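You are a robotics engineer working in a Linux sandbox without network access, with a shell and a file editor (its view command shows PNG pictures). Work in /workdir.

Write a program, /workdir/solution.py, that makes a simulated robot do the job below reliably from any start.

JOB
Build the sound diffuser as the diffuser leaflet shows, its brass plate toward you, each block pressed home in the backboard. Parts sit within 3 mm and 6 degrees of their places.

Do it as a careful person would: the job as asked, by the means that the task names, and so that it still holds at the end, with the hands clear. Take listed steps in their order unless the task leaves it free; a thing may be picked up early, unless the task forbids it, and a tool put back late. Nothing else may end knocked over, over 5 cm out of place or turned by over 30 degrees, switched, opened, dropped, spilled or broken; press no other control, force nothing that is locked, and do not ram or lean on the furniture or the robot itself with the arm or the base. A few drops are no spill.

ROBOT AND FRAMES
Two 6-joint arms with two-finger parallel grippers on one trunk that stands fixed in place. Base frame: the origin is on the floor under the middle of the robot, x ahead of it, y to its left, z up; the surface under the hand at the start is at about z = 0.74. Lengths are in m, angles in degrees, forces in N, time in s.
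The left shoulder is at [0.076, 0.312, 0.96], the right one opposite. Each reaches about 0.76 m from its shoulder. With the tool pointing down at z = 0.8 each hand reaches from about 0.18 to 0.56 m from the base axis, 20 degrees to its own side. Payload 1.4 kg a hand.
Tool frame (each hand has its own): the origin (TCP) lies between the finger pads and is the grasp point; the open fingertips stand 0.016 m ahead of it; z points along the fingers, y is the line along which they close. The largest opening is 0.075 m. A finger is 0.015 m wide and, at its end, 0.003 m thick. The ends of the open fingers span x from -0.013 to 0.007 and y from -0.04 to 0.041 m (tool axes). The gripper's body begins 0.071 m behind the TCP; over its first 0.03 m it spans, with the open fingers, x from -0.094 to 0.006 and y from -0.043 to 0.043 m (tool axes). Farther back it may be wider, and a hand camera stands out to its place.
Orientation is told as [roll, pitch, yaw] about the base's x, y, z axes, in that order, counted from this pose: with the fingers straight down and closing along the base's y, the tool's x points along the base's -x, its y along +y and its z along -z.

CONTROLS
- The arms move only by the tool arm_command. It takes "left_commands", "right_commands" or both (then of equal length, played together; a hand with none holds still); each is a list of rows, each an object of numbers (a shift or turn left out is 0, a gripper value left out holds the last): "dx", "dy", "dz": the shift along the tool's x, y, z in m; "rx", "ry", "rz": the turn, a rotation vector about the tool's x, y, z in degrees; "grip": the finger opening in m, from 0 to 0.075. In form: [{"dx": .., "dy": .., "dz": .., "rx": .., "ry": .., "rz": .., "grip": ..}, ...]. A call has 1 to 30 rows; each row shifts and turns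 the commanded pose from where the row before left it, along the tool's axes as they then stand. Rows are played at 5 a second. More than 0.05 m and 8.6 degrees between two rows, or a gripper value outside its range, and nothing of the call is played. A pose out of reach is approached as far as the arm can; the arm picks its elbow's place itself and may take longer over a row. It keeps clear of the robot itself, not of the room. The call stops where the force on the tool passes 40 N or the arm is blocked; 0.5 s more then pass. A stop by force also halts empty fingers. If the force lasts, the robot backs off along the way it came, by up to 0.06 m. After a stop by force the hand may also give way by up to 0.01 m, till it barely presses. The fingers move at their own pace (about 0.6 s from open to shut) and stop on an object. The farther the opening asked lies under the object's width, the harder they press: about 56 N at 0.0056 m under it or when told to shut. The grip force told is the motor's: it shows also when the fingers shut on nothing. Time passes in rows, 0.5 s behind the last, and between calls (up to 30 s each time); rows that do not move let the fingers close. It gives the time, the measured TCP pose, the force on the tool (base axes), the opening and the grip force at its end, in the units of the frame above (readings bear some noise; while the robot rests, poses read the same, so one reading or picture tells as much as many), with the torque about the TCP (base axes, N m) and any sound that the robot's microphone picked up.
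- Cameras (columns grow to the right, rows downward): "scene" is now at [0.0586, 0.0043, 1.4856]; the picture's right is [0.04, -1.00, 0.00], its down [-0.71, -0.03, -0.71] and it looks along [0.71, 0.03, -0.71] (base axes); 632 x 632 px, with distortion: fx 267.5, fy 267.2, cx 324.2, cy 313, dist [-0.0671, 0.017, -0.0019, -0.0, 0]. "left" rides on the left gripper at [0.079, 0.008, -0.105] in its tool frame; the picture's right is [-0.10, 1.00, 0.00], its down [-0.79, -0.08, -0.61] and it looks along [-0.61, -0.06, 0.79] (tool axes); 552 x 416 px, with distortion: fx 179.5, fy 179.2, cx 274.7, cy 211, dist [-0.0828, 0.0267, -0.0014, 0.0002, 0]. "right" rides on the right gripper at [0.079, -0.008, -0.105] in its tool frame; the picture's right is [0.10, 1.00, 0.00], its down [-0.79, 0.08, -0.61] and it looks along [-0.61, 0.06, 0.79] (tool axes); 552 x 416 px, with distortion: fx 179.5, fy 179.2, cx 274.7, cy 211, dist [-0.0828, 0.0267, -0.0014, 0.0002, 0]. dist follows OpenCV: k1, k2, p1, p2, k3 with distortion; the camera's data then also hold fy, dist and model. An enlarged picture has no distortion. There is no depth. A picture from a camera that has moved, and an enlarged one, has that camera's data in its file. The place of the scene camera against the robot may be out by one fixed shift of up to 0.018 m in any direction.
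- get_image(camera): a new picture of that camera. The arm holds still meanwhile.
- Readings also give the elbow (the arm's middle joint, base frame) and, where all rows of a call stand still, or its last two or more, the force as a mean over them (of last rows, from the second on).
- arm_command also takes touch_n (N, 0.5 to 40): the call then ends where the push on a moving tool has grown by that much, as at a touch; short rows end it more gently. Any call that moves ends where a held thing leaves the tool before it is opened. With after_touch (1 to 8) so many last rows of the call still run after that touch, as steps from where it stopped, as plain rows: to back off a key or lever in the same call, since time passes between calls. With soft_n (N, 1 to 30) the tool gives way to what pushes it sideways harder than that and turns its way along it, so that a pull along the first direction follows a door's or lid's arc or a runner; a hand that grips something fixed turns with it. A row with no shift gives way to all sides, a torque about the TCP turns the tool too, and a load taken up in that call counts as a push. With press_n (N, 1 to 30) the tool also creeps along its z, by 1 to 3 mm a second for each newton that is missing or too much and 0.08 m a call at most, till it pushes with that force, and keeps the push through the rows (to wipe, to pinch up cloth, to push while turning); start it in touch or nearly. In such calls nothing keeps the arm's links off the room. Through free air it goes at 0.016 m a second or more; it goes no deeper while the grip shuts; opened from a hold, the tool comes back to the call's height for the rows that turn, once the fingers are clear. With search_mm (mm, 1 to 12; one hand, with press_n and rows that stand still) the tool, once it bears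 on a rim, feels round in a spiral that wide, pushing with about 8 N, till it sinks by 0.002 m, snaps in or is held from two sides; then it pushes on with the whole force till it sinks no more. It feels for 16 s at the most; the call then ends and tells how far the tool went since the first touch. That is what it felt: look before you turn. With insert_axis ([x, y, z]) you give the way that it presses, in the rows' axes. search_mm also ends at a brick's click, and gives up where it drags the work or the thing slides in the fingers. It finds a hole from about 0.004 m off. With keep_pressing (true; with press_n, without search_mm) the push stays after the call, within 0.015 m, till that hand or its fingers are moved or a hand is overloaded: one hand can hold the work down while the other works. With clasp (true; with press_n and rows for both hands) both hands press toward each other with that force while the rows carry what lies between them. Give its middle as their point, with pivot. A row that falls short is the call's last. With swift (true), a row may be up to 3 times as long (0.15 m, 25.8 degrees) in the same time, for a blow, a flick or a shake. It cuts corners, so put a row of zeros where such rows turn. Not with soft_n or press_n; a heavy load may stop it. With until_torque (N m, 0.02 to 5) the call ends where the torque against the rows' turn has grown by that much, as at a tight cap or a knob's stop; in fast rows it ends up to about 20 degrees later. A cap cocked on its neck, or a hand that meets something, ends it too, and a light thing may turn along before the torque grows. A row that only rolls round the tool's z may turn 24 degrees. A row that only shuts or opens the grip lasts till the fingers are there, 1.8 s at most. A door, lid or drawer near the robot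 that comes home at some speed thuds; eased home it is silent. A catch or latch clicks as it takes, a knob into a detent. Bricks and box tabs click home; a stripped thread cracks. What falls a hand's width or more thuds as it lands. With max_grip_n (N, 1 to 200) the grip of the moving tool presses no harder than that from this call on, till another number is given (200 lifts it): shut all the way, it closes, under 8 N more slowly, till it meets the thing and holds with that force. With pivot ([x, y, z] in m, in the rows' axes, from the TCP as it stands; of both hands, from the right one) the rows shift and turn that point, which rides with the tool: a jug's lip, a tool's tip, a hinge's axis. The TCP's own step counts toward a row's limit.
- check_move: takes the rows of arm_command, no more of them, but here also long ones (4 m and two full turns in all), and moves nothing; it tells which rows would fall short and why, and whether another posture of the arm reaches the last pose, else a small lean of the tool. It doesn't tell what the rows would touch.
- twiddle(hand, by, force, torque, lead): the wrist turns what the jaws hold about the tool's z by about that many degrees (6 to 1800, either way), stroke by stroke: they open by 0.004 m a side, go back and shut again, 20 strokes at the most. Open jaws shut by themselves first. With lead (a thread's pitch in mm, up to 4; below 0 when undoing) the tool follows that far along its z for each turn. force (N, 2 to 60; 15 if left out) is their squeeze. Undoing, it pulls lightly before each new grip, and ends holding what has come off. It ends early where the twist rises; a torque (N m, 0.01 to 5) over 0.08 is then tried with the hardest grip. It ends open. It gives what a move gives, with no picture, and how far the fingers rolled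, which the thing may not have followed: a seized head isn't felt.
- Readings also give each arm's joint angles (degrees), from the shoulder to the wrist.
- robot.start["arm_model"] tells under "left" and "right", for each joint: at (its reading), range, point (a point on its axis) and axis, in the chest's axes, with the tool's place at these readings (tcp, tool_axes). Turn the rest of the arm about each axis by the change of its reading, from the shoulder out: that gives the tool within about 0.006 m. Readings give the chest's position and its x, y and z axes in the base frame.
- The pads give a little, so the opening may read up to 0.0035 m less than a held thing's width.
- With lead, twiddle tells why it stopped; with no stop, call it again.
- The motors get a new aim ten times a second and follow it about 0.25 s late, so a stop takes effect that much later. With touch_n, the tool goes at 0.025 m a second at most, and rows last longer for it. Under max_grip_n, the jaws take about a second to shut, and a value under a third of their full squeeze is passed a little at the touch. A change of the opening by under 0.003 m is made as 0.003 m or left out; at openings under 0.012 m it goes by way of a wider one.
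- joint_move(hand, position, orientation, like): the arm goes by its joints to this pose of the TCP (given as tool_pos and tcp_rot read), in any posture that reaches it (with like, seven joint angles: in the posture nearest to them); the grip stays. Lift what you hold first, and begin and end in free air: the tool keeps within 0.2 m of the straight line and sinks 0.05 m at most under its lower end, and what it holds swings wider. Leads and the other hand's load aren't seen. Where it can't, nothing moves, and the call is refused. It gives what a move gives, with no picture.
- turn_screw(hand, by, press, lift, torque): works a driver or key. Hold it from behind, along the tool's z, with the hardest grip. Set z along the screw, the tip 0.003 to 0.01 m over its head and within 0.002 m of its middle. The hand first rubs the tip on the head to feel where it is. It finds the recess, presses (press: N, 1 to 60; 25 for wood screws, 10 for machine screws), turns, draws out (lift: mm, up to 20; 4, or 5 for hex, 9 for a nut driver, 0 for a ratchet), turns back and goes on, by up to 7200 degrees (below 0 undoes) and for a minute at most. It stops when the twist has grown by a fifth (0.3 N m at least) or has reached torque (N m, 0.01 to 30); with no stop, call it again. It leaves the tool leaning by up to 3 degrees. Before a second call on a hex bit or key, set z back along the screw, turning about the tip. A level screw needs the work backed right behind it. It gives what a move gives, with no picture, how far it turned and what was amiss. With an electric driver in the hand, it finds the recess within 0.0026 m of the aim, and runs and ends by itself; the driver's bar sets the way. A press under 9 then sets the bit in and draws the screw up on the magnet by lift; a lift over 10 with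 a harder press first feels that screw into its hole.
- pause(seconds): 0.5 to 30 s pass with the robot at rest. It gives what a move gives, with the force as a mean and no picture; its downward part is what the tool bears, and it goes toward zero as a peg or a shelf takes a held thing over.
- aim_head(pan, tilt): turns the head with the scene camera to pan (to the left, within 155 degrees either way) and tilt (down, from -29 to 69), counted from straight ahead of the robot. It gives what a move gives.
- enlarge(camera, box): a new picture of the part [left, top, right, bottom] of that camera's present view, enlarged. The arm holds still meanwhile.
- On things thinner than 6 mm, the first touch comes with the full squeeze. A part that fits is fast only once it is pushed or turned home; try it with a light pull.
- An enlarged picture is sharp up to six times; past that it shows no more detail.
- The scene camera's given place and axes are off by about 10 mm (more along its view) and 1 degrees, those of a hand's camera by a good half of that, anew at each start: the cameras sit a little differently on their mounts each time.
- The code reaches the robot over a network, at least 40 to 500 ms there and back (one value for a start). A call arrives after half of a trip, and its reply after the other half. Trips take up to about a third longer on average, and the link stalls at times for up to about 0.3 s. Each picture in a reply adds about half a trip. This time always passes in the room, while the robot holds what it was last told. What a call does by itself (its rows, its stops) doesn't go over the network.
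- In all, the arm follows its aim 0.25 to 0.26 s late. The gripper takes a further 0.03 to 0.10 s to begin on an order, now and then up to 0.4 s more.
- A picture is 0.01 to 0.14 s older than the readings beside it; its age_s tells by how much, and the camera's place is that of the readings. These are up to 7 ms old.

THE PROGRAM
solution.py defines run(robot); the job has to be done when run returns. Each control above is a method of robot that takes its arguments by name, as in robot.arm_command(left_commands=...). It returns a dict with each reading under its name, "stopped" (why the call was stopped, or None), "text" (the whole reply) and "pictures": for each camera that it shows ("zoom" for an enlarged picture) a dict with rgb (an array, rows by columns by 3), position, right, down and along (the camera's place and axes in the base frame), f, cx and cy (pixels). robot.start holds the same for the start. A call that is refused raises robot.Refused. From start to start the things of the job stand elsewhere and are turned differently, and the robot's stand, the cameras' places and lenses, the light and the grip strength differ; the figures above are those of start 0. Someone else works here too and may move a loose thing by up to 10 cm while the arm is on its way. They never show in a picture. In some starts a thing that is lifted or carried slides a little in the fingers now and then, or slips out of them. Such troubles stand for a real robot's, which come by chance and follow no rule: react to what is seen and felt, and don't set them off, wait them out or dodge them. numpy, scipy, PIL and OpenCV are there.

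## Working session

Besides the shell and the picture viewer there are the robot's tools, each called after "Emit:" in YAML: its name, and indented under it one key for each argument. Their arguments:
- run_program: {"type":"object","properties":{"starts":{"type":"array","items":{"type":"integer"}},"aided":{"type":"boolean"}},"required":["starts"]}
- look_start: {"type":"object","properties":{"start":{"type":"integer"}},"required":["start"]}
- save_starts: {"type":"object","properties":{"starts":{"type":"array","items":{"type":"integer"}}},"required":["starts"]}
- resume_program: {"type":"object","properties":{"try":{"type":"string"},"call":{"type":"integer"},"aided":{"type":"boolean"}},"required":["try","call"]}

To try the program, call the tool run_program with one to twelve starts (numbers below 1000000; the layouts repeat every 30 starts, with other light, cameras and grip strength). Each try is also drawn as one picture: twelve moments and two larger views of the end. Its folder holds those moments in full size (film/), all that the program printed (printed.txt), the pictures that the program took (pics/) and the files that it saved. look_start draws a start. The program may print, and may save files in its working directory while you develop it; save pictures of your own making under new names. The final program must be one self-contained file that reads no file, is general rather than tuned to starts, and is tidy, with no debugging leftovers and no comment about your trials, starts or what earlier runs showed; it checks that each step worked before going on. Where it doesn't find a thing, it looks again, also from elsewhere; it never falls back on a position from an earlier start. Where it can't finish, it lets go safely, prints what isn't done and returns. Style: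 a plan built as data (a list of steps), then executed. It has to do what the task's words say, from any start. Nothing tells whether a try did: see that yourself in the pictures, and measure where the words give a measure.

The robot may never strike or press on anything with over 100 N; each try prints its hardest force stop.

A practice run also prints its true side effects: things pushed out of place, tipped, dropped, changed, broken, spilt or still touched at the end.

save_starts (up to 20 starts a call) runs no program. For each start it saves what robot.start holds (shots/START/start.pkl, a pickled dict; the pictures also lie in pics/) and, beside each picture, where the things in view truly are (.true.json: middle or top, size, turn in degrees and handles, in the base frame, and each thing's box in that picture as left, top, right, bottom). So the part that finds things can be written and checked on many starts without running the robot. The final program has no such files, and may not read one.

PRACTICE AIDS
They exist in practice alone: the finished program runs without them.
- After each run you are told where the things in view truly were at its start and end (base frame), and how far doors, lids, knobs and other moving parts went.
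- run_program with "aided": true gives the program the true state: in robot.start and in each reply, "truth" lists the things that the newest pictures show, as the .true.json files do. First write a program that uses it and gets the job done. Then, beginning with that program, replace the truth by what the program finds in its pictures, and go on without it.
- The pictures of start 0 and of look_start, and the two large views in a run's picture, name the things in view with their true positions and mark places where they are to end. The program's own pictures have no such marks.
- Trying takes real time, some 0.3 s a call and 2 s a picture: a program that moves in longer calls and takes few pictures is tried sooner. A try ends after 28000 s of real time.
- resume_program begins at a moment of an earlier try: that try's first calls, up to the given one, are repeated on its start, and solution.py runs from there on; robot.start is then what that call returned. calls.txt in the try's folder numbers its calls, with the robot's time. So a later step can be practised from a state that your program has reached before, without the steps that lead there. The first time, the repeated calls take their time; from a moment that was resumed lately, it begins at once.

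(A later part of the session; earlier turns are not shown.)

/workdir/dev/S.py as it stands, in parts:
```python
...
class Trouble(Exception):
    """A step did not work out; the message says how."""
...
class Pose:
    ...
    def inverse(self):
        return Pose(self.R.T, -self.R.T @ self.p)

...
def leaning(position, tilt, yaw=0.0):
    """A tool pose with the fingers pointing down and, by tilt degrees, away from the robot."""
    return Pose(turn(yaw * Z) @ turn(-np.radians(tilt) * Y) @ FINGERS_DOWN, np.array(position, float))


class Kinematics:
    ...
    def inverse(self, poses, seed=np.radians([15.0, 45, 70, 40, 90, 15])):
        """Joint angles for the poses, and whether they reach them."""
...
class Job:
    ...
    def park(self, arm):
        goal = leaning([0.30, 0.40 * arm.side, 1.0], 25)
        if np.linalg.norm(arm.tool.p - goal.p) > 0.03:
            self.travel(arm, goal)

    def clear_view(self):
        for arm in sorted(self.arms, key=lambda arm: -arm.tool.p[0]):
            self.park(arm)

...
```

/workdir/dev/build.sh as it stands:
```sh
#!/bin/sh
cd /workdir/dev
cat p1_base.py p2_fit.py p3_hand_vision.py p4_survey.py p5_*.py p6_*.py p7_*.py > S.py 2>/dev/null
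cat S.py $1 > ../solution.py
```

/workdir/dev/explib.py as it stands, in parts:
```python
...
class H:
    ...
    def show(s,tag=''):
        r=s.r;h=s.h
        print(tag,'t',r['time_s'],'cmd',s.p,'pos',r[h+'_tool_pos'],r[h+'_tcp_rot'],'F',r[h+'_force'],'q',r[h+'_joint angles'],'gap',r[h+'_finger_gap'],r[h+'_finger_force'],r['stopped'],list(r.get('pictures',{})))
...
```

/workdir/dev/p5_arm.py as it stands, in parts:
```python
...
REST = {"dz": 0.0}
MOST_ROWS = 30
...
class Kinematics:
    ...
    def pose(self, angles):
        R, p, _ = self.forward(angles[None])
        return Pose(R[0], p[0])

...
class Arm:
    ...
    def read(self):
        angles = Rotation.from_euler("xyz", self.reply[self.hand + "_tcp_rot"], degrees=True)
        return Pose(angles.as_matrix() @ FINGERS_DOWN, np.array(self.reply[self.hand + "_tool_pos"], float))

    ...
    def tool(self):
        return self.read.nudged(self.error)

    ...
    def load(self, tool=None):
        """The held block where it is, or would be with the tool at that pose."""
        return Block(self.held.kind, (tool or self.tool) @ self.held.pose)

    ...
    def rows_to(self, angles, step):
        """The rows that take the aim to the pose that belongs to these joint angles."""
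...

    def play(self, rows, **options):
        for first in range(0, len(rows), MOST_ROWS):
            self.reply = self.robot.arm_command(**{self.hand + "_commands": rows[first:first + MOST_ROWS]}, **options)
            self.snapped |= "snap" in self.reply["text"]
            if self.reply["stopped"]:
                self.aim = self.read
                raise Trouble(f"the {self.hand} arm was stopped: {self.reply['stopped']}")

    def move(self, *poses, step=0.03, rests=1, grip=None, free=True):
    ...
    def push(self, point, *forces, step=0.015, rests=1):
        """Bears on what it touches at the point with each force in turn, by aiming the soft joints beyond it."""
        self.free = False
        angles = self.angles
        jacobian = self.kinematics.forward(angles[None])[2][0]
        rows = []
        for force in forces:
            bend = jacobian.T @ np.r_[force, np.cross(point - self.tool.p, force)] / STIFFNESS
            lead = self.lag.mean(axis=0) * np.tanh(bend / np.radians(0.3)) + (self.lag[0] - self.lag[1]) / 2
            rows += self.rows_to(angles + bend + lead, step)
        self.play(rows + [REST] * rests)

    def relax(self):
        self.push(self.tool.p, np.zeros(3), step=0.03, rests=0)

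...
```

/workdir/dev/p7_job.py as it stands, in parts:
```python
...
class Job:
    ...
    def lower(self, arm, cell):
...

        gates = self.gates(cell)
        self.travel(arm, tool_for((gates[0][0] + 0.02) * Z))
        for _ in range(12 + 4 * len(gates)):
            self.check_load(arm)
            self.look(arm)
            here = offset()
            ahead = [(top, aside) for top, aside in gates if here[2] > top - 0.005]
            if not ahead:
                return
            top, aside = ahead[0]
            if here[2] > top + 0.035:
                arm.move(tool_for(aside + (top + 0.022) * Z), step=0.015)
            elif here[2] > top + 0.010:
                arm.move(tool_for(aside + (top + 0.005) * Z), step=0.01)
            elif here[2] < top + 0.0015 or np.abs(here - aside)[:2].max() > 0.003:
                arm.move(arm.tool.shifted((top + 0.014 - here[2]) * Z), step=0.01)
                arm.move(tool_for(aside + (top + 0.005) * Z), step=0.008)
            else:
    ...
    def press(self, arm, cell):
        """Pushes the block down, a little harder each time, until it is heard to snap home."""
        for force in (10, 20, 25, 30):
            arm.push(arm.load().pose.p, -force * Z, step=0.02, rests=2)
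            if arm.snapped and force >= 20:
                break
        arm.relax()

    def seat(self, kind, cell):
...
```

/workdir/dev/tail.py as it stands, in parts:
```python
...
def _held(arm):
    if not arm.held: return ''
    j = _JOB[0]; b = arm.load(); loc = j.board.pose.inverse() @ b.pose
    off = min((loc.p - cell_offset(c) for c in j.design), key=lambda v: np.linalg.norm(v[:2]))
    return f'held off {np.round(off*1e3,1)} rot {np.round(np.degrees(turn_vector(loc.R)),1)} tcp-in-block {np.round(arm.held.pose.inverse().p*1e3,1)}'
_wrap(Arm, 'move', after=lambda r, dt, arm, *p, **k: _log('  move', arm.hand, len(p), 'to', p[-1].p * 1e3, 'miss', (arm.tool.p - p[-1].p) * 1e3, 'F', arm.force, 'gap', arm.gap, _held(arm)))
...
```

Emit:
run_program:
  starts: [1]
  aided: true

```text
start 1: the program ran to its end; ended at 90 s after 61 calls; force stops 0; side effects: none; picture: runs/017_start1/film.png
truly, at the start (base frame, m): short block middle [0.45, 0.22, 0.768], turned -93.0 degrees; tall block middle [0.61, -0.29, 0.793], turned -93.0 degrees; medium block middle [0.53, -0.215, 0.781], turned -91.0 degrees; tall block middle [0.51, 0.295, 0.793], turned -90.0 degrees; short block middle [0.45, -0.215, 0.768], turned -89.0 degrees; medium block middle [0.45, 0.145, 0.781], turned -83.0 degrees; extra tall block middle [0.53, 0.22, 0.806], turned -86.0 degrees; short block middle [0.53, 0.145, 0.768], turned -88.0 degrees; extra tall block middle [0.51, -0.365, 0.806], turned -83.0 degrees; tall block middle [0.45, -0.29, 0.793], turned -94.0 degrees; short block middle [0.61, 0.145, 0.768], turned -95.0 degrees; extra tall block middle [0.61, 0.22, 0.806], turned -88.0 degrees; medium block middle [0.61, -0.215, 0.781], turned -96.0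 degrees; tall block middle [0.53, -0.29, 0.793], turned -97.0 degrees; diffuser backboard middle [0.52, -0.035, 0.761], turned -90.0 degrees; diffuser tray middle [0.56, -0.035, 0.751], turned -90.0 degrees
truly, at the end (base frame, m): short block middle [0.45, 0.22, 0.768], turned -93.0 degrees; tall block middle [0.61, -0.29, 0.793], turned -93.0 degrees; medium block middle [0.53, -0.215, 0.781], turned -91.0 degrees; tall block middle [0.51, 0.295, 0.793], turned -90.0 degrees; short block middle [0.45, -0.215, 0.768], turned -89.0 degrees; medium block middle [0.45, 0.145, 0.781], turned -83.0 degrees; extra tall block middle [0.53, 0.22, 0.806], turned -86.0 degrees; short block middle [0.53, 0.145, 0.768], turned -88.0 degrees; extra tall block middle [0.51, -0.365, 0.806], turned -83.0 degrees; tall block middle [0.45, -0.29, 0.793], turned -94.0 degrees; short block middle [0.563, 0.007, 0.779], turned -90.0 degrees; extra tall block middle [0.61, 0.22, 0.806], turned -88.0 degrees; medium block middle [0.61, -0.215, 0.781], turned -96.0 degrees; tall block middle [0.53, -0.29, 0.793], turned -97.0 degrees; reel deck stop button middle [0.216, 0.625, 0.894], slid to -0.0 (shut 0.0, open 0.002)
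truly, parts that move: reel deck zero button slides from 0 (shut) to 2 (open) mm: -0 at the start, -0 to -0 on the way, -0 at the end; reel deck stop button slides from 0 (shut) to 2 (open) mm: -0 at the start, -0 to -0 on the way, -0 at the end
The diffuser is built.
```

```bash
cd /workdir/runs; grep EXP 017_start1/log.txt | cut -c19-
```

```text
0.0 10 89 14.1 [-0.1  4.9  2.9  6.  -1.8 -0.2] [ 1.  -0.8  9.6] False 
0.0 12 106 16.6 [-0.1  6.1  3.5  6.8 -2.3 -0.2] [ 0.3 -0.1 13.8] False 
0.0 14 111 17.4 [-0.1  6.3  3.6  7.2 -2.5 -0.4] [ 0.  -0.2 15.3] False  stopped in row 3 (left h
board [[0.52, -0.035, 0.761]]
0.15 10 80 11.5 [-0.1  5.1  2.2  4.2 -2.   0.5] [-1.5  0.6 13.9] False 
0.15 12 95 13.4 [-0.   5.8  3.3  4.3 -2.5  0.6] [-0.8  0.5 14.9] False 
0.15 14 106 15.4 [ 0.   6.6  3.2  5.5 -2.8  0.8] [-0.9 -0.3 17.4] True 
0.15 16 119 17.1 [-0.   7.5  3.7  5.9 -3.1  0.9] [-1.6  0.4 20.4] False 
0.15 18 130 18.7 [ 0.1  8.2  4.1  6.2 -3.5  0.9] [-2.1  0.7 22.3] False 
0.15 20 142 20.7 [ 0.   9.1  4.1  7.3 -3.9  1. ] [-2.6  0.8 23.7] False 
0.15 22 149 21.9 [-0.   9.6  4.1  8.  -4.3  0.9] [-2.6  1.1 25.5] False  stopped in row 3 (left h
board [[0.52, -0.035, 0.761]]
0.3 10 71 9.2 [-0.   4.6  2.5  2.  -2.2  0.9] [-0.9  0.4 14.3] False 
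0.3 12 84 10.7 [ 0.1  5.6  2.7  2.3 -2.8  1. ] [-2.   1.2 16.8] False 
0.3 14 94 12.4 [ 0.1  6.6  2.4  3.2 -3.2  1.3] [-3.4  1.8 18.7] False 
0.3 16 105 13.8 [ 0.1  7.3  2.8  3.6 -3.6  1.4] [-3.4  1.  21.2] False 
0.3 18 116 15.3 [ 0.2  8.   3.1  4.  -4.   1.5] [-3.8  1.8 23.2] False 
0.3 20 126 16.4 [ 0.2  8.6  3.7  3.8 -4.4  1.5] [-5.1  2.5 25. ] False 
0.3 22 137 18.1 [ 0.2  9.3  4.   4.4 -4.9  1.6] [-5.2  2.9 26.5] False 
0.3 24 145 19.3 [ 0.2  9.9  4.1  4.9 -5.4  1.7] [-5.8  2.8 27.9] False 
0.3 26 154 20.8 [ 0.3 10.8  3.8  5.9 -5.7  1.7] [-5.6  2.9 29.2] False  stopped in row 3 (left h
board [[0.521, -0.035, 0.761]]
-0.15 10 155 21.0 [ 0.4 10.8  3.8  6.  -6.   1.9] [ 1.1 -1.2 14. ] False  stopped in row 8 (left h
board [[0.521, -0.035, 0.761]]
```

```bash
cd /workdir/dev
python - <<'EOF'
s=open('p5_arm.py').read()
s=s.replace('''    def play(self, rows, **options):
        for first in range(0, len(rows), MOST_ROWS):
            self.reply = self.robot.arm_command(**{self.hand + "_commands": rows[first:first + MOST_ROWS]}, **options)
            self.snapped |= "snap" in self.reply["text"]
            if self.reply["stopped"]:
                self.aim = self.read
                raise Trouble(f"the {self.hand} arm was stopped: {self.reply['stopped']}")
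''','''    def play(self, rows, may_stall=False):
        for first in range(0, len(rows), MOST_ROWS):
            self.reply = self.robot.arm_command(**{self.hand + "_commands": rows[first:first + MOST_ROWS]})
            self.snapped |= "snap" in self.reply["text"]
            if self.reply["stopped"]:
                self.aim = self.read
                if may_stall:
                    return
                raise Trouble(f"the {self.hand} arm was {self.reply['stopped']}")
''')
s=s.replace('''            rows += self.rows_to(angles + bend + lead, step)
        self.play(rows + [REST] * rests)
''','''            rows += self.rows_to(angles + bend + lead, step)
        self.play(rows + [REST] * rests, may_stall=True)
''')
open('p5_arm.py','w').write(s)
s=open('p7_job.py').read()
s=s.replace('''        for force in (10, 20, 25, 30):
            arm.push(arm.load().pose.p, -force * Z, step=0.02, rests=2)
            if arm.snapped and force >= 20:
                break
        arm.relax()
''','''        outward = (arm.tool.p - arm.kinematics.points[0]) * [1, 1, 0]
        way = 0.12 * outward / np.linalg.norm(outward) - Z
        for force in (19, 24, 29):
            arm.push(arm.load().pose.p, force * way, step=0.018, rests=1)
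            if arm.snapped:
                break
        arm.relax()
''')
s=s.replace('''            if not ahead:
                return
''','''            if arm.snapped or not ahead:
                return
''')
open('p7_job.py','w').write(s)
EOF
./build.sh tail.py
```

```text
(no output)
```

Emit:
run_program:
  starts: [0,2,4,5,7,9]
  aided: true

```text
start 0: the program ran to its end; ended at 387 s after 299 calls; force stops 0; side effects: none; picture: runs/018_start0/film.png
truly, at the start (base frame, m): short block middle [0.45, 0.22, 0.768], turned -93.0 degrees; tall block middle [0.61, -0.29, 0.793], turned -93.0 degrees; medium block middle [0.53, -0.215, 0.781], turned -91.0 degrees; tall block middle [0.51, 0.295, 0.793], turned -90.0 degrees; short block middle [0.45, -0.215, 0.768], turned -89.0 degrees; medium block middle [0.45, 0.145, 0.781], turned -83.0 degrees; extra tall block middle [0.53, 0.22, 0.806], turned -86.0 degrees; short block middle [0.53, 0.145, 0.768], turned -88.0 degrees; extra tall block middle [0.51, -0.365, 0.806], turned -83.0 degrees; tall block middle [0.45, -0.29, 0.793], turned -94.0 degrees; short block middle [0.61, 0.145, 0.768], turned -95.0 degrees; extra tall block middle [0.61, 0.22, 0.806], turned -88.0 degrees; medium block middle [0.61, -0.215, 0.781], turned -96.0 degrees; tall block middle [0.53, -0.29, 0.793], turned -97.0 degrees; reel deck zero button middle [0.258, 0.625, 0.894], slid to -0.0 (shut 0.0, open 0.002); reel deck stop button middle [0.216, 0.625, 0.894], slid to -0.0 (shut 0.0, open 0.002)
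truly, at the end (base frame, m): short block middle [0.477, 0.05, 0.78], turned -90.0 degrees; tall block middle [0.561, -0.118, 0.804], turned -90.0 degrees; medium block middle [0.477, -0.034, 0.791], turned -90.0 degrees; tall block middle [0.561, 0.05, 0.804], turned -90.0 degrees; short block middle [0.477, -0.118, 0.779], turned -90.0 degrees; medium block middle [0.519, 0.05, 0.791], turned -90.0 degrees; extra tall block middle [0.53, 0.22, 0.806], turned -86.0 degrees; short block middle [0.519, -0.076, 0.779], turned -90.0 degrees; extra tall block middle [0.51, -0.365, 0.806], turned -83.0 degrees; tall block middle [0.477, 0.008, 0.804], turned -90.0 degrees; short block middle [0.561, 0.008, 0.779], turned -90.0 degrees; extra tall block middle [0.61, 0.22, 0.806], turned -88.0 degrees; medium block middle [0.561, -0.076, 0.791], turned -90.0 degrees; tall block middle [0.443, -0.21, 0.77], turned -91.0 degrees; reel deck zero button middle [0.258, 0.625, 0.894], slid to -0.0 (shut 0.0, open 0.002); reel deck stop button middle [0.216, 0.625, 0.894], slid to -0.0 (shut 0.0, open 0.002)
truly, parts that move: reel deck zero button slides from 0 (shut) to 2 (open) mm: -0 at the start, -0 to -0 on the way, -0 at the end; reel deck stop button slides from 0 (shut) to 2 (open) mm: -0 at the start, -0 to -0 on the way, -0 at the end
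No snap was heard short (2, 0)
Seat a tall block in row 3, column 4: the right arm was stopped in row 8 (right hand): the held thing left the tool; the commanded pose is now the measured one
Blocks not found: 1 tall, 1 extra tall
Seat a tall block in row 3, column 4: no tall block was found
Blocks not found: 1 tall, 1 extra tall
Seat a tall block in row 3, column 4: no tall block was found
Blocks not found: 1 tall, 1 extra tall
Seat a tall block in row 3, column 4: no tall block was found
Blocks not found: 1 tall, 1 extra tall
Seat a tall block in row 3, column 4: no tall block was found
Blocks not found: 1 tall, 1 extra tall
Seat a tall block in row 3, column 4: no tall block was found

start 2: the program ran to its end; ended at 772 s after 542 calls; force stops 0; side effects: none; picture: runs/018_start2/film.png
truly, at the start (base frame, m): short block middle [0.45, 0.22, 0.768], turned -93.0 degrees; tall block middle [0.61, -0.29, 0.793], turned -93.0 degrees; medium block middle [0.53, -0.215, 0.781], turned -91.0 degrees; tall block middle [0.51, 0.295, 0.793], turned -90.0 degrees; short block middle [0.45, -0.215, 0.768], turned -89.0 degrees; medium block middle [0.45, 0.145, 0.781], turned -83.0 degrees; extra tall block middle [0.53, 0.22, 0.806], turned -86.0 degrees; short block middle [0.53, 0.145, 0.768], turned -88.0 degrees; extra tall block middle [0.51, -0.365, 0.806], turned -83.0 degrees; tall block middle [0.45, -0.29, 0.793], turned -94.0 degrees; short block middle [0.61, 0.145, 0.768], turned -95.0 degrees; extra tall block middle [0.61, 0.22, 0.806], turned -88.0 degrees; medium block middle [0.61, -0.215, 0.781], turned -96.0 degrees; tall block middle [0.53, -0.29, 0.793], turned -97.0 degrees; diffuser backboard middle [0.52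, -0.035, 0.761], turned -90.0 degrees; diffuser tray middle [0.56, -0.035, 0.751], turned -90.0 degrees
truly, at the end (base frame, m): short block middle [0.478, 0.05, 0.78], turned -90.0 degrees; tall block middle [0.477, -0.076, 0.804], turned -91.0 degrees; medium block middle [0.478, -0.034, 0.791], turned -91.0 degrees; tall block middle [0.562, 0.05, 0.804], turned -90.0 degrees; short block middle [0.477, -0.118, 0.78], turned -91.0 degrees; medium block middle [0.52, 0.05, 0.791], turned -90.0 degrees; extra tall block middle [0.562, -0.034, 0.816], turned -90.0 degrees; short block middle [0.519, -0.076, 0.779], turned -89.0 degrees; extra tall block middle [0.519, -0.118, 0.816], turned -91.0 degrees; tall block middle [0.478, 0.008, 0.804], turned -91.0 degrees; short block middle [0.562, 0.008, 0.779], turned -91.0 degrees; extra tall block middle [0.52, 0.008, 0.816], turned -90.0 degrees; medium block middle [0.561, -0.076, 0.791], turned -90.0 degrees; tall block middle [0.561, -0.118, 0.804], turned -90.0 degrees; reel deck zero button middle [0.258, 0.625, 0.894], slid to -0.0 (shut 0.0, open 0.002); reel deck stop button middle [0.216, 0.625, 0.894], slid to -0.0 (shut 0.0, open 0.002)
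truly, parts that move: reel deck zero button slides from 0 (shut) to 2 (open) mm: -0 at the start, -0 to -0 on the way, -0 at the end; reel deck stop button slides from 0 (shut) to 2 (open) mm: -0 at the start, -0 to -0 on the way, -0 at the end
No snap was heard short (2, 0)
No snap was heard short (2, 4)
The diffuser is built.

start 4: the program ran to its end; ended at 872 s after 588 calls; force stops 1, the hardest at 40 N; side effects: none; picture: runs/018_start4/film.png
truly, at the start (base frame, m): short block middle [0.45, 0.22, 0.768], turned -93.0 degrees; tall block middle [0.61, -0.29, 0.793], turned -93.0 degrees; medium block middle [0.53, -0.215, 0.781], turned -91.0 degrees; tall block middle [0.51, 0.295, 0.793], turned -90.0 degrees; short block middle [0.45, -0.215, 0.768], turned -89.0 degrees; medium block middle [0.45, 0.145, 0.781], turned -83.0 degrees; extra tall block middle [0.53, 0.22, 0.806], turned -86.0 degrees; short block middle [0.53, 0.145, 0.768], turned -88.0 degrees; extra tall block middle [0.51, -0.365, 0.806], turned -83.0 degrees; tall block middle [0.45, -0.29, 0.793], turned -94.0 degrees; short block middle [0.61, 0.145, 0.768], turned -95.0 degrees; extra tall block middle [0.61, 0.22, 0.806], turned -88.0 degrees; medium block middle [0.61, -0.215, 0.781], turned -96.0 degrees; tall block middle [0.53, -0.29, 0.793], turned -97.0 degrees; reel deck zero button middle [0.258, 0.625, 0.894], slid to -0.0 (shut 0.0, open 0.002); reel deck stop button middle [0.216, 0.625, 0.894], slid to -0.0 (shut 0.0, open 0.002)
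truly, at the end (base frame, m): short block middle [0.552, 0.004, 0.779], turned -93.0 degrees; tall block middle [0.469, 0.008, 0.804], turned -93.0 degrees; medium block middle [0.466, -0.034, 0.791], turned -93.0 degrees; tall block middle [0.555, 0.046, 0.804], turned -93.0 degrees; short block middle [0.462, -0.118, 0.779], turned -93.0 degrees; medium block middle [0.513, 0.048, 0.791], turned -93.0 degrees; extra tall block middle [0.55, -0.038, 0.816], turned -92.0 degrees; short block middle [0.471, 0.05, 0.78], turned -93.0 degrees; extra tall block middle [0.51, -0.365, 0.806], turned -83.0 degrees; tall block middle [0.464, -0.076, 0.804], turned -94.0 degrees; short block middle [0.507, -0.078, 0.78], turned -93.0 degrees; extra tall block middle [0.511, 0.006, 0.816], turned -94.0 degrees; medium block middle [0.548, -0.08, 0.791], turned -92.0 degrees; tall block middle [0.546, -0.122, 0.804], turned -93.0 degrees; reel deck zero button middle [0.258, 0.625, 0.894], slid to -0.0 (shut 0.0, open 0.002); reel deck stop button middle [0.216, 0.625, 0.894], slid to -0.0 (shut 0.0, open 0.002)
truly, parts that move: reel deck zero button slides from 0 (shut) to 2 (open) mm: -0 at the start, -0 to -0 on the way, -0 at the end; reel deck stop button slides from 0 (shut) to 2 (open) mm: -0 at the start, -0 to -0 on the way, -0 at the end
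No snap was heard short (1, 3)
Seat a short block in row 3, column 1: the short block is not where it was
Seat a short block in row 3, column 1: the short block is not where it was
Seat a short block in row 3, column 1: the short block is not where it was
Seat a short block in row 3, column 1: the left arm was stopped in row 12 (left hand): the force on the tool passed its limit at 40 N (the readings are from after the stop); the commanded pose is now the measured one
No snap was heard short (2, 0)
Seat a extra tall block in row 2, column 2: the extra tall block did not go into its socket
Blocks not found: 1 extra tall
Seat a extra tall block in row 2, column 5: no extra tall block was found
Blocks not found: 1 extra tall
Seat a extra tall block in row 2, column 5: no extra tall block was found
Blocks not found: 1 extra tall
Seat a extra tall block in row 2, column 5: no extra tall block was found
Blocks not found: 1 extra tall
Seat a extra tall block in row 2, column 5: no extra tall block was found
Blocks not found: 1 extra tall
Seat a extra tall block in row 2, column 5: no extra tall block was found
Blocks not found: 1 extra tall
Seat a extra tall block in row 2, column 5: no extra tall block was found

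start 5: the program ran to its end; ended at 277 s after 151 calls; force stops 0; side effects: none; picture: runs/018_start5/film.png
truly, at the start (base frame, m): short block middle [0.45, 0.22, 0.768], turned -93.0 degrees; tall block middle [0.61, -0.29, 0.793], turned -93.0 degrees; medium block middle [0.53, -0.215, 0.781], turned -91.0 degrees; tall block middle [0.51, 0.295, 0.793], turned -90.0 degrees; short block middle [0.45, -0.215, 0.768], turned -89.0 degrees; medium block middle [0.45, 0.145, 0.781], turned -83.0 degrees; extra tall block middle [0.53, 0.22, 0.806], turned -86.0 degrees; short block middle [0.53, 0.145, 0.768], turned -88.0 degrees; extra tall block middle [0.51, -0.365, 0.806], turned -83.0 degrees; tall block middle [0.45, -0.29, 0.793], turned -94.0 degrees; short block middle [0.61, 0.145, 0.768], turned -95.0 degrees; extra tall block middle [0.61, 0.22, 0.806], turned -88.0 degrees; medium block middle [0.61, -0.215, 0.781], turned -96.0 degrees; tall block middle [0.53, -0.29, 0.793], turned -97.0 degrees; diffuser backboard middle [0.52, -0.035, 0.761], turned -90.0 degrees; diffuser tray middle [0.56, -0.035, 0.751], turned -90.0 degrees
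truly, at the end (base frame, m): short block middle [0.52, -0.077, 0.78], turned -90.0 degrees; tall block middle [0.61, -0.29, 0.793], turned -93.0 degrees; medium block middle [0.53, -0.215, 0.781], turned -91.0 degrees; tall block middle [0.51, 0.295, 0.793], turned -90.0 degrees; short block middle [0.45, -0.215, 0.768], turned -89.0 degrees; medium block middle [0.45, 0.145, 0.781], turned -83.0 degrees; extra tall block middle [0.53, 0.22, 0.806], turned -86.0 degrees; short block middle [0.53, 0.145, 0.768], turned -88.0 degrees; extra tall block middle [0.51, -0.365, 0.806], turned -83.0 degrees; tall block middle [0.45, -0.29, 0.793], turned -94.0 degrees; short block middle [0.562, 0.007, 0.779], turned -90.0 degrees; extra tall block middle [0.61, 0.22, 0.806], turned -89.0 degrees; medium block middle [0.61, -0.215, 0.781], turned -96.0 degrees; tall block middle [0.53, -0.29, 0.793], turned -97.0 degrees; diffuser backboard middle [0.52, -0.035, 0.761], turned -90.0 degrees; diffuser tray middle [0.56, -0.035, 0.751], turned -90.0 degrees
truly, parts that move: reel deck zero button slides from 0 (shut) to 2 (open) mm: -0 at the start, -0 to -0 on the way, -0 at the end; reel deck stop button slides from 0 (shut) to 2 (open) mm: -0 at the start, -0 to -0 on the way, -0 at the end
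Seat a short block in row 2, column 4: the short block did not go into its socket
No snap was heard short (1, 3)
Seat a short block in row 3, column 1: the short block is not where it was
Seat a short block in row 3, column 1: the short block is not where it was
Seat a short block in row 3, column 1: the short block is not where it was
Seat a short block in row 3, column 1: the short block is not where it was
Seat a short block in row 3, column 1: the short block is not where it was
Seat a short block in row 3, column 1: the short block is not where it was

start 7: the program ran to its end; ended at 135 s after 77 calls; force stops 0; side effects: none; picture: runs/018_start7/film.png
truly, at the start (base frame, m): short block middle [0.45, 0.22, 0.768], turned -93.0 degrees; tall block middle [0.61, -0.29, 0.793], turned -93.0 degrees; medium block middle [0.53, -0.215, 0.781], turned -91.0 degrees; tall block middle [0.51, 0.295, 0.793], turned -90.0 degrees; short block middle [0.45, -0.215, 0.768], turned -89.0 degrees; medium block middle [0.45, 0.145, 0.781], turned -83.0 degrees; extra tall block middle [0.53, 0.22, 0.806], turned -86.0 degrees; short block middle [0.53, 0.145, 0.768], turned -88.0 degrees; extra tall block middle [0.51, -0.365, 0.806], turned -83.0 degrees; tall block middle [0.45, -0.29, 0.793], turned -94.0 degrees; short block middle [0.61, 0.145, 0.768], turned -95.0 degrees; extra tall block middle [0.61, 0.22, 0.806], turned -88.0 degrees; medium block middle [0.61, -0.215, 0.781], turned -96.0 degrees; tall block middle [0.53, -0.29, 0.793], turned -97.0 degrees; reel deck zero button middle [0.258, 0.625, 0.894], slid to -0.0 (shut 0.0, open 0.002); reel deck stop button middle [0.216, 0.625, 0.894], slid to -0.0 (shut 0.0, open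 0.002)
truly, at the end (base frame, m): short block middle [0.45, 0.22, 0.768], turned -93.0 degrees; tall block middle [0.61, -0.29, 0.793], turned -93.0 degrees; medium block middle [0.53, -0.215, 0.781], turned -91.0 degrees; tall block middle [0.51, 0.295, 0.793], turned -90.0 degrees; short block middle [0.45, -0.215, 0.768], turned -89.0 degrees; medium block middle [0.45, 0.145, 0.781], turned -83.0 degrees; extra tall block middle [0.53, 0.22, 0.806], turned -86.0 degrees; short block middle [0.53, 0.145, 0.768], turned -88.0 degrees; extra tall block middle [0.51, -0.365, 0.806], turned -83.0 degrees; tall block middle [0.45, -0.29, 0.793], turned -94.0 degrees; short block middle [0.561, 0.008, 0.779], turned -90.0 degrees; extra tall block middle [0.61, 0.22, 0.806], turned -88.0 degrees; medium block middle [0.61, -0.215, 0.781], turned -96.0 degrees; tall block middle [0.53, -0.29, 0.793], turned -97.0 degrees; diffuser backboard middle [0.519, -0.034, 0.761], turned -90.0 degrees; diffuser tray middle [0.56, -0.035, 0.751], turned -90.0 degrees
truly, parts that move: reel deck zero button slides from 0 (shut) to 2 (open) mm: -0 at the start, -0 to -0 on the way, -0 at the end; reel deck stop button slides from 0 (shut) to 2 (open) mm: -0 at the start, -0 to -0 on the way, -0 at the end
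Seat a short block in row 2, column 4: the short block is not where it was
Seat a short block in row 2, column 4: the short block is not where it was
Seat a short block in row 2, column 4: the short block is not where it was
Seat a short block in row 2, column 4: the short block is not where it was
Seat a short block in row 2, column 4: the short block is not where it was
Seat a short block in row 2, column 4: the short block is not where it was

start 9: the program ran to its end; ended at 353 s after 221 calls; force stops 0; side effects: diffuser block2 is still touched; picture: runs/018_start9/film.png
truly, at the start (base frame, m): short block middle [0.45, 0.22, 0.768], turned -93.0 degrees; tall block middle [0.61, -0.29, 0.793], turned -93.0 degrees; medium block middle [0.53, -0.215, 0.781], turned -91.0 degrees; tall block middle [0.51, 0.295, 0.793], turned -90.0 degrees; short block middle [0.45, -0.215, 0.768], turned -89.0 degrees; medium block middle [0.45, 0.145, 0.781], turned -83.0 degrees; extra tall block middle [0.53, 0.22, 0.806], turned -86.0 degrees; short block middle [0.53, 0.145, 0.768], turned -88.0 degrees; extra tall block middle [0.51, -0.365, 0.806], turned -83.0 degrees; tall block middle [0.45, -0.29, 0.793], turned -94.0 degrees; short block middle [0.61, 0.145, 0.768], turned -95.0 degrees; extra tall block middle [0.61, 0.22, 0.806], turned -88.0 degrees; medium block middle [0.61, -0.215, 0.781], turned -96.0 degrees; tall block middle [0.53, -0.29, 0.793], turned -97.0 degrees; reel deck zero button middle [0.258, 0.625, 0.894], slid to -0.0 (shut 0.0, open 0.002); reel deck stop button middle [0.216, 0.625, 0.894], slid to -0.0 (shut 0.0, open 0.002)
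truly, at the end (base frame, m): short block middle [0.477, 0.049, 0.779], turned -90.0 degrees; tall block middle [0.61, -0.29, 0.793], turned -93.0 degrees; medium block middle [0.301, -0.403, 0.959], turned -160.0 degrees; tall block middle [0.51, 0.295, 0.793], turned -90.0 degrees; short block middle [0.52, -0.077, 0.779], turned -90.0 degrees; medium block middle [0.519, 0.049, 0.791], turned -90.0 degrees; extra tall block middle [0.53, 0.219, 0.806], turned -82.0 degrees; short block middle [0.478, -0.119, 0.779], turned -89.0 degrees; extra tall block middle [0.51, -0.365, 0.806], turned -83.0 degrees; tall block middle [0.45, -0.29, 0.793], turned -92.0 degrees; short block middle [0.561, 0.007, 0.779], turned -90.0 degrees; extra tall block middle [0.61, 0.22, 0.806], turned -88.0 degrees; medium block middle [0.562, -0.077, 0.791], turned -89.0 degrees; tall block middle [0.53, -0.29, 0.793], turned -97.0 degrees; reel deck zero button middle [0.258, 0.625, 0.894], slid to -0.0 (shut 0.0, open 0.002); reel deck stop button middle [0.216, 0.625, 0.894], slid to -0.0 (shut 0.0, open 0.002)
truly, parts that move: reel deck zero button slides from 0 (shut) to 2 (open) mm: -0 at the start, -0 to -0 on the way, -0 at the end; reel deck stop button slides from 0 (shut) to 2 (open) mm: -0 at the start, -0 to -0 on the way, -0 at the end
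Seat a medium block in row 3, column 3: the fingers did not close on the medium block
Blocks not found: 1 medium
Seat a medium block in row 3, column 3: no medium block was found
Blocks not found: 1 medium
Seat a medium block in row 3, column 3: no medium block was found
Blocks not found: 1 medium
Seat a medium block in row 3, column 3: no medium block was found
Blocks not found: 1 medium
Seat a medium block in row 3, column 3: no medium block was found
Blocks not found: 1 medium
Seat a medium block in row 3, column 3: no medium block was found
```

```bash
cd /workdir/runs
cat > ../dev/show.sh <<'EOF'
#!/bin/sh
# show.sh run from to
awk -v a=$2 -v b=$3 '{n=substr($0,2,4)+0} n>=a && n<=b' /workdir/runs/$1/log.txt | grep -v "    load" | sed 's/tcp-in-block/tib/; s/held //; s/gap 0.0 //; s/low \[\] //; s/(left hand).*//; s/(right hand).*//; s/  */ /g; s/\[ /[/g' | cut -c1-${4:-190}
EOF
chmod +x ../dev/show.sh; grep -n "PRINT\|ODD" 018_start9/log.txt | head -4 | cut -c1-150; grep -n "PRINT\|ODD" 018_start0/log.txt | head -6 | cut -c1-150;  grep -B6 "No snap" 018_start2/log.txt 018_start0/log.txt -h | sed 's/tcp-in-block/tib/; s/held //; s/  */ /g' | cut -c1-170
```

```text
270:[ 204  335.6] PRINT Seat a medium block in row 3, column 3: the fingers did not close on the medium block
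274:[ 207  340.3] ODD medium block [0.3, -0.403, 0.958] yaw -158.0 tilt 88
275:[ 209  340.3] PRINT Blocks not found: 1 medium
277:[ 209  340.3] PRINT Seat a medium block in row 3, column 3: no medium block was found
122:[  96  131.6] PRINT No snap was heard short (2, 0)
384:[ 281  374.9] PRINT Seat a tall block in row 3, column 4: the right arm was stopped in row 8 (right hand): the held thing left the tool; the comma
389:[ 285  379.6] ODD tall block [0.443, -0.21, 0.77] yaw -91.0 tilt 90
390:[ 287  379.6] PRINT Blocks not found: 1 tall, 1 extra tall
392:[ 287  379.6] PRINT Seat a tall block in row 3, column 4: no tall block was found
394:[ 290  379.6] PRINT Blocks not found: 1 tall, 1 extra tall
[ 100 149.9] press
[ 101 152.1] push 1 [ 2. -1.2 -19. ] F [-0.9 2.2 19.8] T [-3.1 0. -1. ] off [-3.9 -0.8 -1.9] rot [-0.4 1.8 -0.3] tib [-11.1 0.3 15.2]
[ 102 153.3] push 1 [ 2.5 -1.5 -24. ] F [-0.9 2.4 26.8] T [-0.4 -0.1 -0.7] off [-5.6 0.6 -4.6] rot [-0.3 2.2 -0.1] tib [-11.1 0.3 15.2]
[ 103 154.6] push 1 [ 3. -1.8 -29. ] F [ 0.1 1.2 29.5] T [1. 0. 0.1] off [ -8. 2. -10.1] rot [-0.1 2.9 -0.2] tib [-11.1 0.3 15.2]
[ 104 156.3] push 1 [0. 0. 0.] F [-1.2 1. 2.3] T [0.7 0.2 0.4] off [-1.1 -0.6 1.9] rot [-0.7 1.2 -0. ] tib [-11.1 0.3 15.2]
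[ 105 158.2] grip 0.052 0.0521 0.4 F [-0.2 -0. 0.6]
[ 105 158.2] PRINT No snap was heard short (2, 0)
--
[ 164 258.0] press
[ 165 260.1] push 1 [ 2.1 0.9 -19. ] F [-2.5 -2.4 21.5] T [ 3.2 -0.3 1.8] off [-3. 0.8 0.5] rot [-0.3 4.6 -0.7] tib [-7.6 0.2 13.4]
[ 166 261.4] push 1 [ 2.6 1.1 -24. ] F [-1.1 -3.9 26.2] T [ 3.4 -0.2 2.9] off [-6.4 0.2 -3.5] rot [-0.2 5.3 -0.5] tib [-7.6 0.2 13.4]
[ 167 262.7] push 1 [ 3.2 1.4 -29. ] F [-2.3 -3.1 30.4] T [ 2.2 -0.7 1.4] off [-8.2 -0.2 -7.2] rot [-0.3 5.8 -0.6] tib [-7.6 0.2 13.4]
[ 168 264.1] push 1 [0. 0. 0.] F [-2.3 -1.9 8.6] T [ 1.3 -0.4 1.1] off [-0.9 1.1 3.8] rot [ 0.1 4.1 -0.7] tib [-7.6 0.2 13.4]
[ 169 266.0] grip 0.052 0.0521 0.2 F [-0.6 -0.7 2.3]
[ 169 266.0] PRINT No snap was heard short (2, 4)
--
[ 91 124.7] press
[ 92 126.8] push 1 [ 1.9 -1.2 -19. ] F [ 0.2 1.5 20.2] T [-1.6 0.7 -0.7] off [-4.5 -0.5 -1. ] rot [-0.1 0.6 -0.2] tib [-7.1 0.2 14.6]
[ 93 127.9] push 1 [ 2.5 -1.5 -24. ] F [-2. 2. 25.6] T [-1.2 0.3 -0.2] off [-7.4 0.1 -4.6] rot [ 0.1 1.1 -0.4] tib [-7.1 0.2 14.6]
[ 94 129.1] push 1 [ 3. -1.8 -29. ] F [-1.2 0.8 29.6] T [-1. 0.8 -0.3] off [-9.4 0.6 -9.7] rot [ 0.4 1.6 -0.4] tib [-7.1 0.2 14.6]
[ 95 130.7] push 1 [0. 0. 0.] F [-1.7 2.4 3.3] T [0.3 0. 0.3] off [-1.9 -0.1 3.5] rot [-0.2 -0.3 -0. ] tib [-7.1 0.2 14.6]
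[ 96 131.6] grip 0.052 0.0522 0.7 F [-1.6 1.8 1.9]
[ 96 131.6] PRINT No snap was heard short (2, 0)
```

```bash
cd /workdir/dev; ./show.sh 018_start0 69 91; echo; ./show.sh 018_start0 270 284;  echo; ./show.sh 018_start9 195 204
```

```text
[69 94.1] move left 1 to [444.1 222.6 785. ] miss [-5.2 0.4 -7.4] F [0.3 0.3 1.3] gap 0.0518 
[70 95.3] move left 1 to [444.1 222.6 797. ] miss [8.2 -2.5 7.5] F [-0.6 0.1 -1.6] gap 0.0518 
[71 97.8] move left 1 to [444.1 222.6 785. ] miss [-4. 0.4 -6.8] F [-0.4 -0.9 0. ] gap 0.0518 
[72 99.3] grip 0.0 0.039 55.9 F [-0.1 -0.2 1.3]
[72 99.3] lower
[73 100.5] move left 1 to [440.2 223. 801.5] miss [8.2 -1.3 4.8] F [0. 0.4 -0.9] gap 0.039 off [-18.6 169. 18.4] rot [-0.1 -1.1 -2.6] tib [-8.9 0.2 16.1]
[74 103.4] move left 6 to [466.3 52.1 820.1] miss [-0.8 0.5 -5.5] F [-2.9 2.7 -1.4] gap 0.039 off [-1. 0.4 26.3] rot [0.1 0.9 -0.6] tib [-8.9 0.2 16.1]
[75 103.4] look left 0.2s sup 0.88 n 382 err [-1.2 12.6 -3.8] [0.9 2.7 2. ] off [-0.7 2.4 31.3] rot [0.5 2.2 0.2] tib [-7.6 0.2 15.1]
[76 104.7] move left 1 to [466.3 52.2 804.1] miss [-4.1 3.1 -2.5] F [1.6 -1.9 0.7] gap 0.039 off [-5.6 3.3 14.4] rot [0.4 0.9 0.2] tib [-7.6 0.2 15.1]
[77 104.7] look left 0.2s sup 0.84 n 353 err [-1.7 13.6 -5.3] [1. 3. 2.] off [-6.8 4.3 13.8] rot [0.5 0.6 0.2] tib [-6.9 0.2 14.3]
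[78 106.4] move left 1 to [461.8 56.3 812.4] miss [1.6 -0.5 0.3] F [0.4 0.1 -1.7] gap 0.039 off [-5.1 3.7 26.3] rot [0.3 0.4 0.3] tib [-6.9 0.2 14.3]
[79 108.1] move left 1 to [467.1 52.1 803.3] miss [2.6 -3. -2.7] F [-2. 1.8 -0.7] gap 0.039 off [1.3 -3.1 14.4] rot [-0.5 -0.2 -0.3] tib [-6.9 0.2 14.3]
[80 108.1] look left 0.2s sup 0.85 n 353 err [-1.2 14.1 -4.3] [1. 2.8 2.1] off [1.5 -2.6 16.3] rot [-0.3 -1.4 -0.3] tib [-6.2 0.2 13.6]
[81 110.2] move left 1 to [467.7 52.1 789.6] miss [3.5 -2.5 9.3] F [-3.9 3.1 5.4] gap 0.039 off [2.4 -2.6 13.4] rot [-0.4 -1.2 -0.1] tib [-6.2 0.2 13.6]
[82 115.4] push 6 [0. 0. -3.] F [0.3 0.5 8. ] T [-0.8 0.5 -0.2] off [1.3 -2.7 12.8] rot [-0.4 -1. -0.3] tib [-6.2 0.2 13.6]
[83 115.4] look left 0.2s sup 0.85 n 345 err [-0.1 13.2 -2.6] [1. 2.5 2.1] off [3. -3.6 13.3] rot [-0.5 0.4 -0.3] tib [-7.1 0.2 14.7]
[84 117.8] move left 1 to [471.2 48.7 812.7] miss [-2.2 1.7 -2.8] F [-0.2 0.1 -1.8] gap 0.039 off [0.7 -1.8 23.2] rot [0. 0.9 -0.3] tib [-7.1 0.2 14.7]
[85 119.2] move left 1 to [466.8 52.2 803.7] miss [-1.3 0.6 -2.2] F [2.5 -1. -1. ] gap 0.039 off [-2.7 0.5 14.7] rot [-0.2 0.5 -0.2] tib [-7.1 0.2 14.7]
[86 119.2] look left 0.3s sup 0.85 n 343 err [-1.7 13.6 -5.8] [0.9 3. 1.9] off [-3.2 0.3 13.5] rot [-0.3 0.7 -0.3] tib [-7.1 0.2 14.7]
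[87 120.9] move left 1 to [465.2 52.6 812.7] miss [0.1 0.2 1.2] F [-0.5 0.3 0. ] gap 0.039 off [-3.1 0.5 27.2] rot [-0.3 0.7 -0.4] tib [-7.1 0.2 14.7]
[88 122.8] move left 1 to [466.8 52.2 803.7] miss [-1.1 1.6 -3.2] F [0.4 -0.8 0. ] gap 0.039 off [-2.5 1.6 13.7] rot [0.3 0.3 -0.2] tib [-7.1 0.2 14.7]
[89 122.8] look left 0.2s sup 0.85 n 349 err [-1.1 13.7 -4.1] [0.9 2.8 2. ] off [-1.7 1.7 15.4] rot [0.2 0.1 -0.2] tib [-7.1 0.2 14.7]
[90 124.7] move left 1 to [466.8 52.2 790.7] miss [-0.2 0. -0.3] F [0.3 1.1 0.7] gap 0.039 off [-1.5 0. 3.7] rot [0.1 -0. -0.1] tib [-7.1 0.2 14.7]
[91 124.7] look left 0.2s sup 0.85 n 338 err [-1.1 13.9 -4.1] [1. 2.8 2. ] off [-1.4 0.3 3.8] rot [0.1 -0.1 -0. ] tib [-7.1 0.2 14.6]
[91 124.7] press

[270 359.4] !! arm_command ['heard: snap'] None
[270 359.4] push 1 [1.8 1.4 -19. ] F [-2.3 -1.9 21.5] T [-1.6 -0.3 0.1] off [-2.6 -0.4 -3.3] rot [-0. 1.1 0.3] tib [-4.2 0. 71.5]
[271 360.8] push 1 [0. 0. 0.] F [-2.5 -1.1 3.9] T [-0.3 -2.1 -0.6] off [0.9 -0.9 1.5] rot [-0. 0.3 0. ] tib [-4.2 0. 71.5]
[272 362.6] grip 0.052 0.0522 0.1 F [-0.5 -0.1 0.2]
[272 362.6] choose ('tall', (2, 3)) 0.1s right [527. -289. 762.] yaw -7 tilt 30
[272 362.6] pick
[273 363.9] move right 1 to [471.8 9.7 897. ] miss [1.3 0.1 -13.3] F [-1.2 0.5 -1.5] gap 0.0522 
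[274 366.6] move right 4 to [522. -288.4 897. ] miss [-1. -1.9 -6.9] F [-1.1 -0.1 -0.1] gap 0.0522 
[275 366.6] look right 0.2s sup 0.92 n 235 err [-6.3 2.6 -1.7] [0.2 1.2 -2.5] 
[276 368.2] move right 1 to [522. -288. 863.] miss [1.3 1.3 2.2] F [0.2 0.8 0.8] gap 0.0522 
[277 368.2] look right 0.2s sup 0.92 n 245 err [-6.4 0.9 -1.1] [0.3 1.1 -2.7] 
[278 370.1] move right 1 to [522.1 -288. 835. ] miss [1.4 -0.9 1.7] F [0.1 0.7 0.8] gap 0.0522 
[279 371.6] grip 0.0 0.0394 56.3 F [-0.5 -0.2 1.4]
[279 371.6] lower
[280 372.6] move right 1 to [524. -289. 850.7] miss [-2.1 -1.3 -9. ] F [-0.4 0.5 -1.5] gap 0.0394 off [8.1 -173.6 -5. ] rot [-0.1 1.2 -6.8] tib [-3. -0.8 74.7]
[281 374.9] !! arm_command [] stopped in row 8 
[281 374.9] PRINT Seat a tall block in row 3, column 4: the right arm was stopped in row 8 
[281 374.9] regroup
[282 376.0] grip 0.052 0.0518 0.1 F [-0.2 -0.2 -0.5]
[283 376.8] move right 1 to [488.7 -153.6 897. ] miss [-0.5 -0.2 -3.3] F [-0.3 -0.1 -1.2] gap 0.0518 
[284 379.6] move right 4 to [300. -400. 1000.] miss [-1.6 3.9 1.3] F [0.1 0.2 -1.6] gap 0.0518 

[195 321.9] move right 4 to [529.5 -214.5 897. ] miss [-1.5 -0. -8.8] F [-2.4 -1.1 -0.8] gap 0.0524 
[196 321.9] look right 0.2s sup 0.92 n 460 err [2.2 -1.9 0.7] [0.6 0.2 0.6] 
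[197 324.4] move right 1 to [529.6 -214.6 838. ] miss [-1.6 -11.2 -8.2] F [-1.1 0.3 3.5] gap 0.0524 
[198 324.4] look right 0.2s sup 0.89 n 401 err [1.7 0.8 0.8] [0.7 0.1 0.8] 
[199 327.0] move right 1 to [530.7 -214. 810. ] miss [3.5 11.9 -5.5] F [-0.3 0.5 4.6] gap 0.0526 
[200 328.6] move right 1 to [530.7 -214. 822. ] miss [-0.3 -11.1 -11.5] F [0.7 0.3 -1.1] gap 0.0524 
[201 330.6] move right 1 to [530.7 -214. 810. ] miss [-0.4 -1.9 -4. ] F [1.3 -0.2 3.8] gap 0.0525 
[202 331.8] move right 1 to [530.7 -214. 822. ] miss [-2.7 1.1 -10.9] F [-0.6 -1. -0.4] gap 0.0524 
[203 333.9] move right 1 to [530.7 -214. 810. ] miss [0.8 -0.1 -3.9] F [1.1 0.4 0.8] gap 0.0524 
[204 335.6] grip 0.0 0.0488 52.2 F [1. 0.2 1. ]
[204 335.6] PRINT Seat a medium block in row 3, column 3: the fingers did not close on the medium block
[204 335.6] regroup
```

```bash
cd /workdir/dev
cat > e10.py <<'EOF'


import pickle
def run(robot):
    job = Job(robot); job.clear_view(); out = []
    rng = np.random.default_rng(int(abs(robot.start['left_tool_pos'][1]) * 1e4))
    for arm in job.arms:
        lag = np.radians([0.25, 1.2, 0.8, 0.8, 0.5, 0.5])
        for spot in range(4):
            home = np.array([rng.uniform(.45, .58), arm.side * rng.uniform(-.03, .3), rng.uniform(.9, .93)]); tilt = 25 + (home[0] - .45) * 130 + 8 * (arm.side * home[1] < .1)
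            for n in range(11):
                size = 0 if n == 0 else rng.choice([.003, .008, .02])
                p = home + size * rng.uniform(-1, 1, 3) * [.3, .3, 1] if n % 2 else home + size * rng.uniform(-1, 1, 3)
                before = arm.angles; aimed0 = arm.kinematics.inverse([arm.aim], before)[0][0]
                wanted, ok = (a[0] for a in arm.kinematics.inverse([leaning(p, tilt + rng.uniform(-.5, .5), rng.uniform(-.01, .01))], before))
                if not ok: continue
                aimed = wanted + np.sign(wanted - before) * lag; style = rng.integers(3)
                if style == 2:
                    rows = []
                    for share in (.6, .85, .95, 1): rows += arm.rows_to(aimed0 + share * (aimed - aimed0), .04)
                else: rows = arm.rows_to(aimed, .04 if n == 0 else (.03, .006)[style])
                arm.play(rows + [REST])
                out.append(dict(hand=arm.hand, spot=spot, n=n, before=before, aimed0=aimed0, aimed=aimed, after=arm.angles, style=style, rows=len(rows), F=arm.force, T=arm.reply[arm.hand + '_ft_torque']))
        job.park(arm)
    pickle.dump(out, open('out.pkl', 'wb'))
EOF
./build.sh e10.py
```

```text
(no output)
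```

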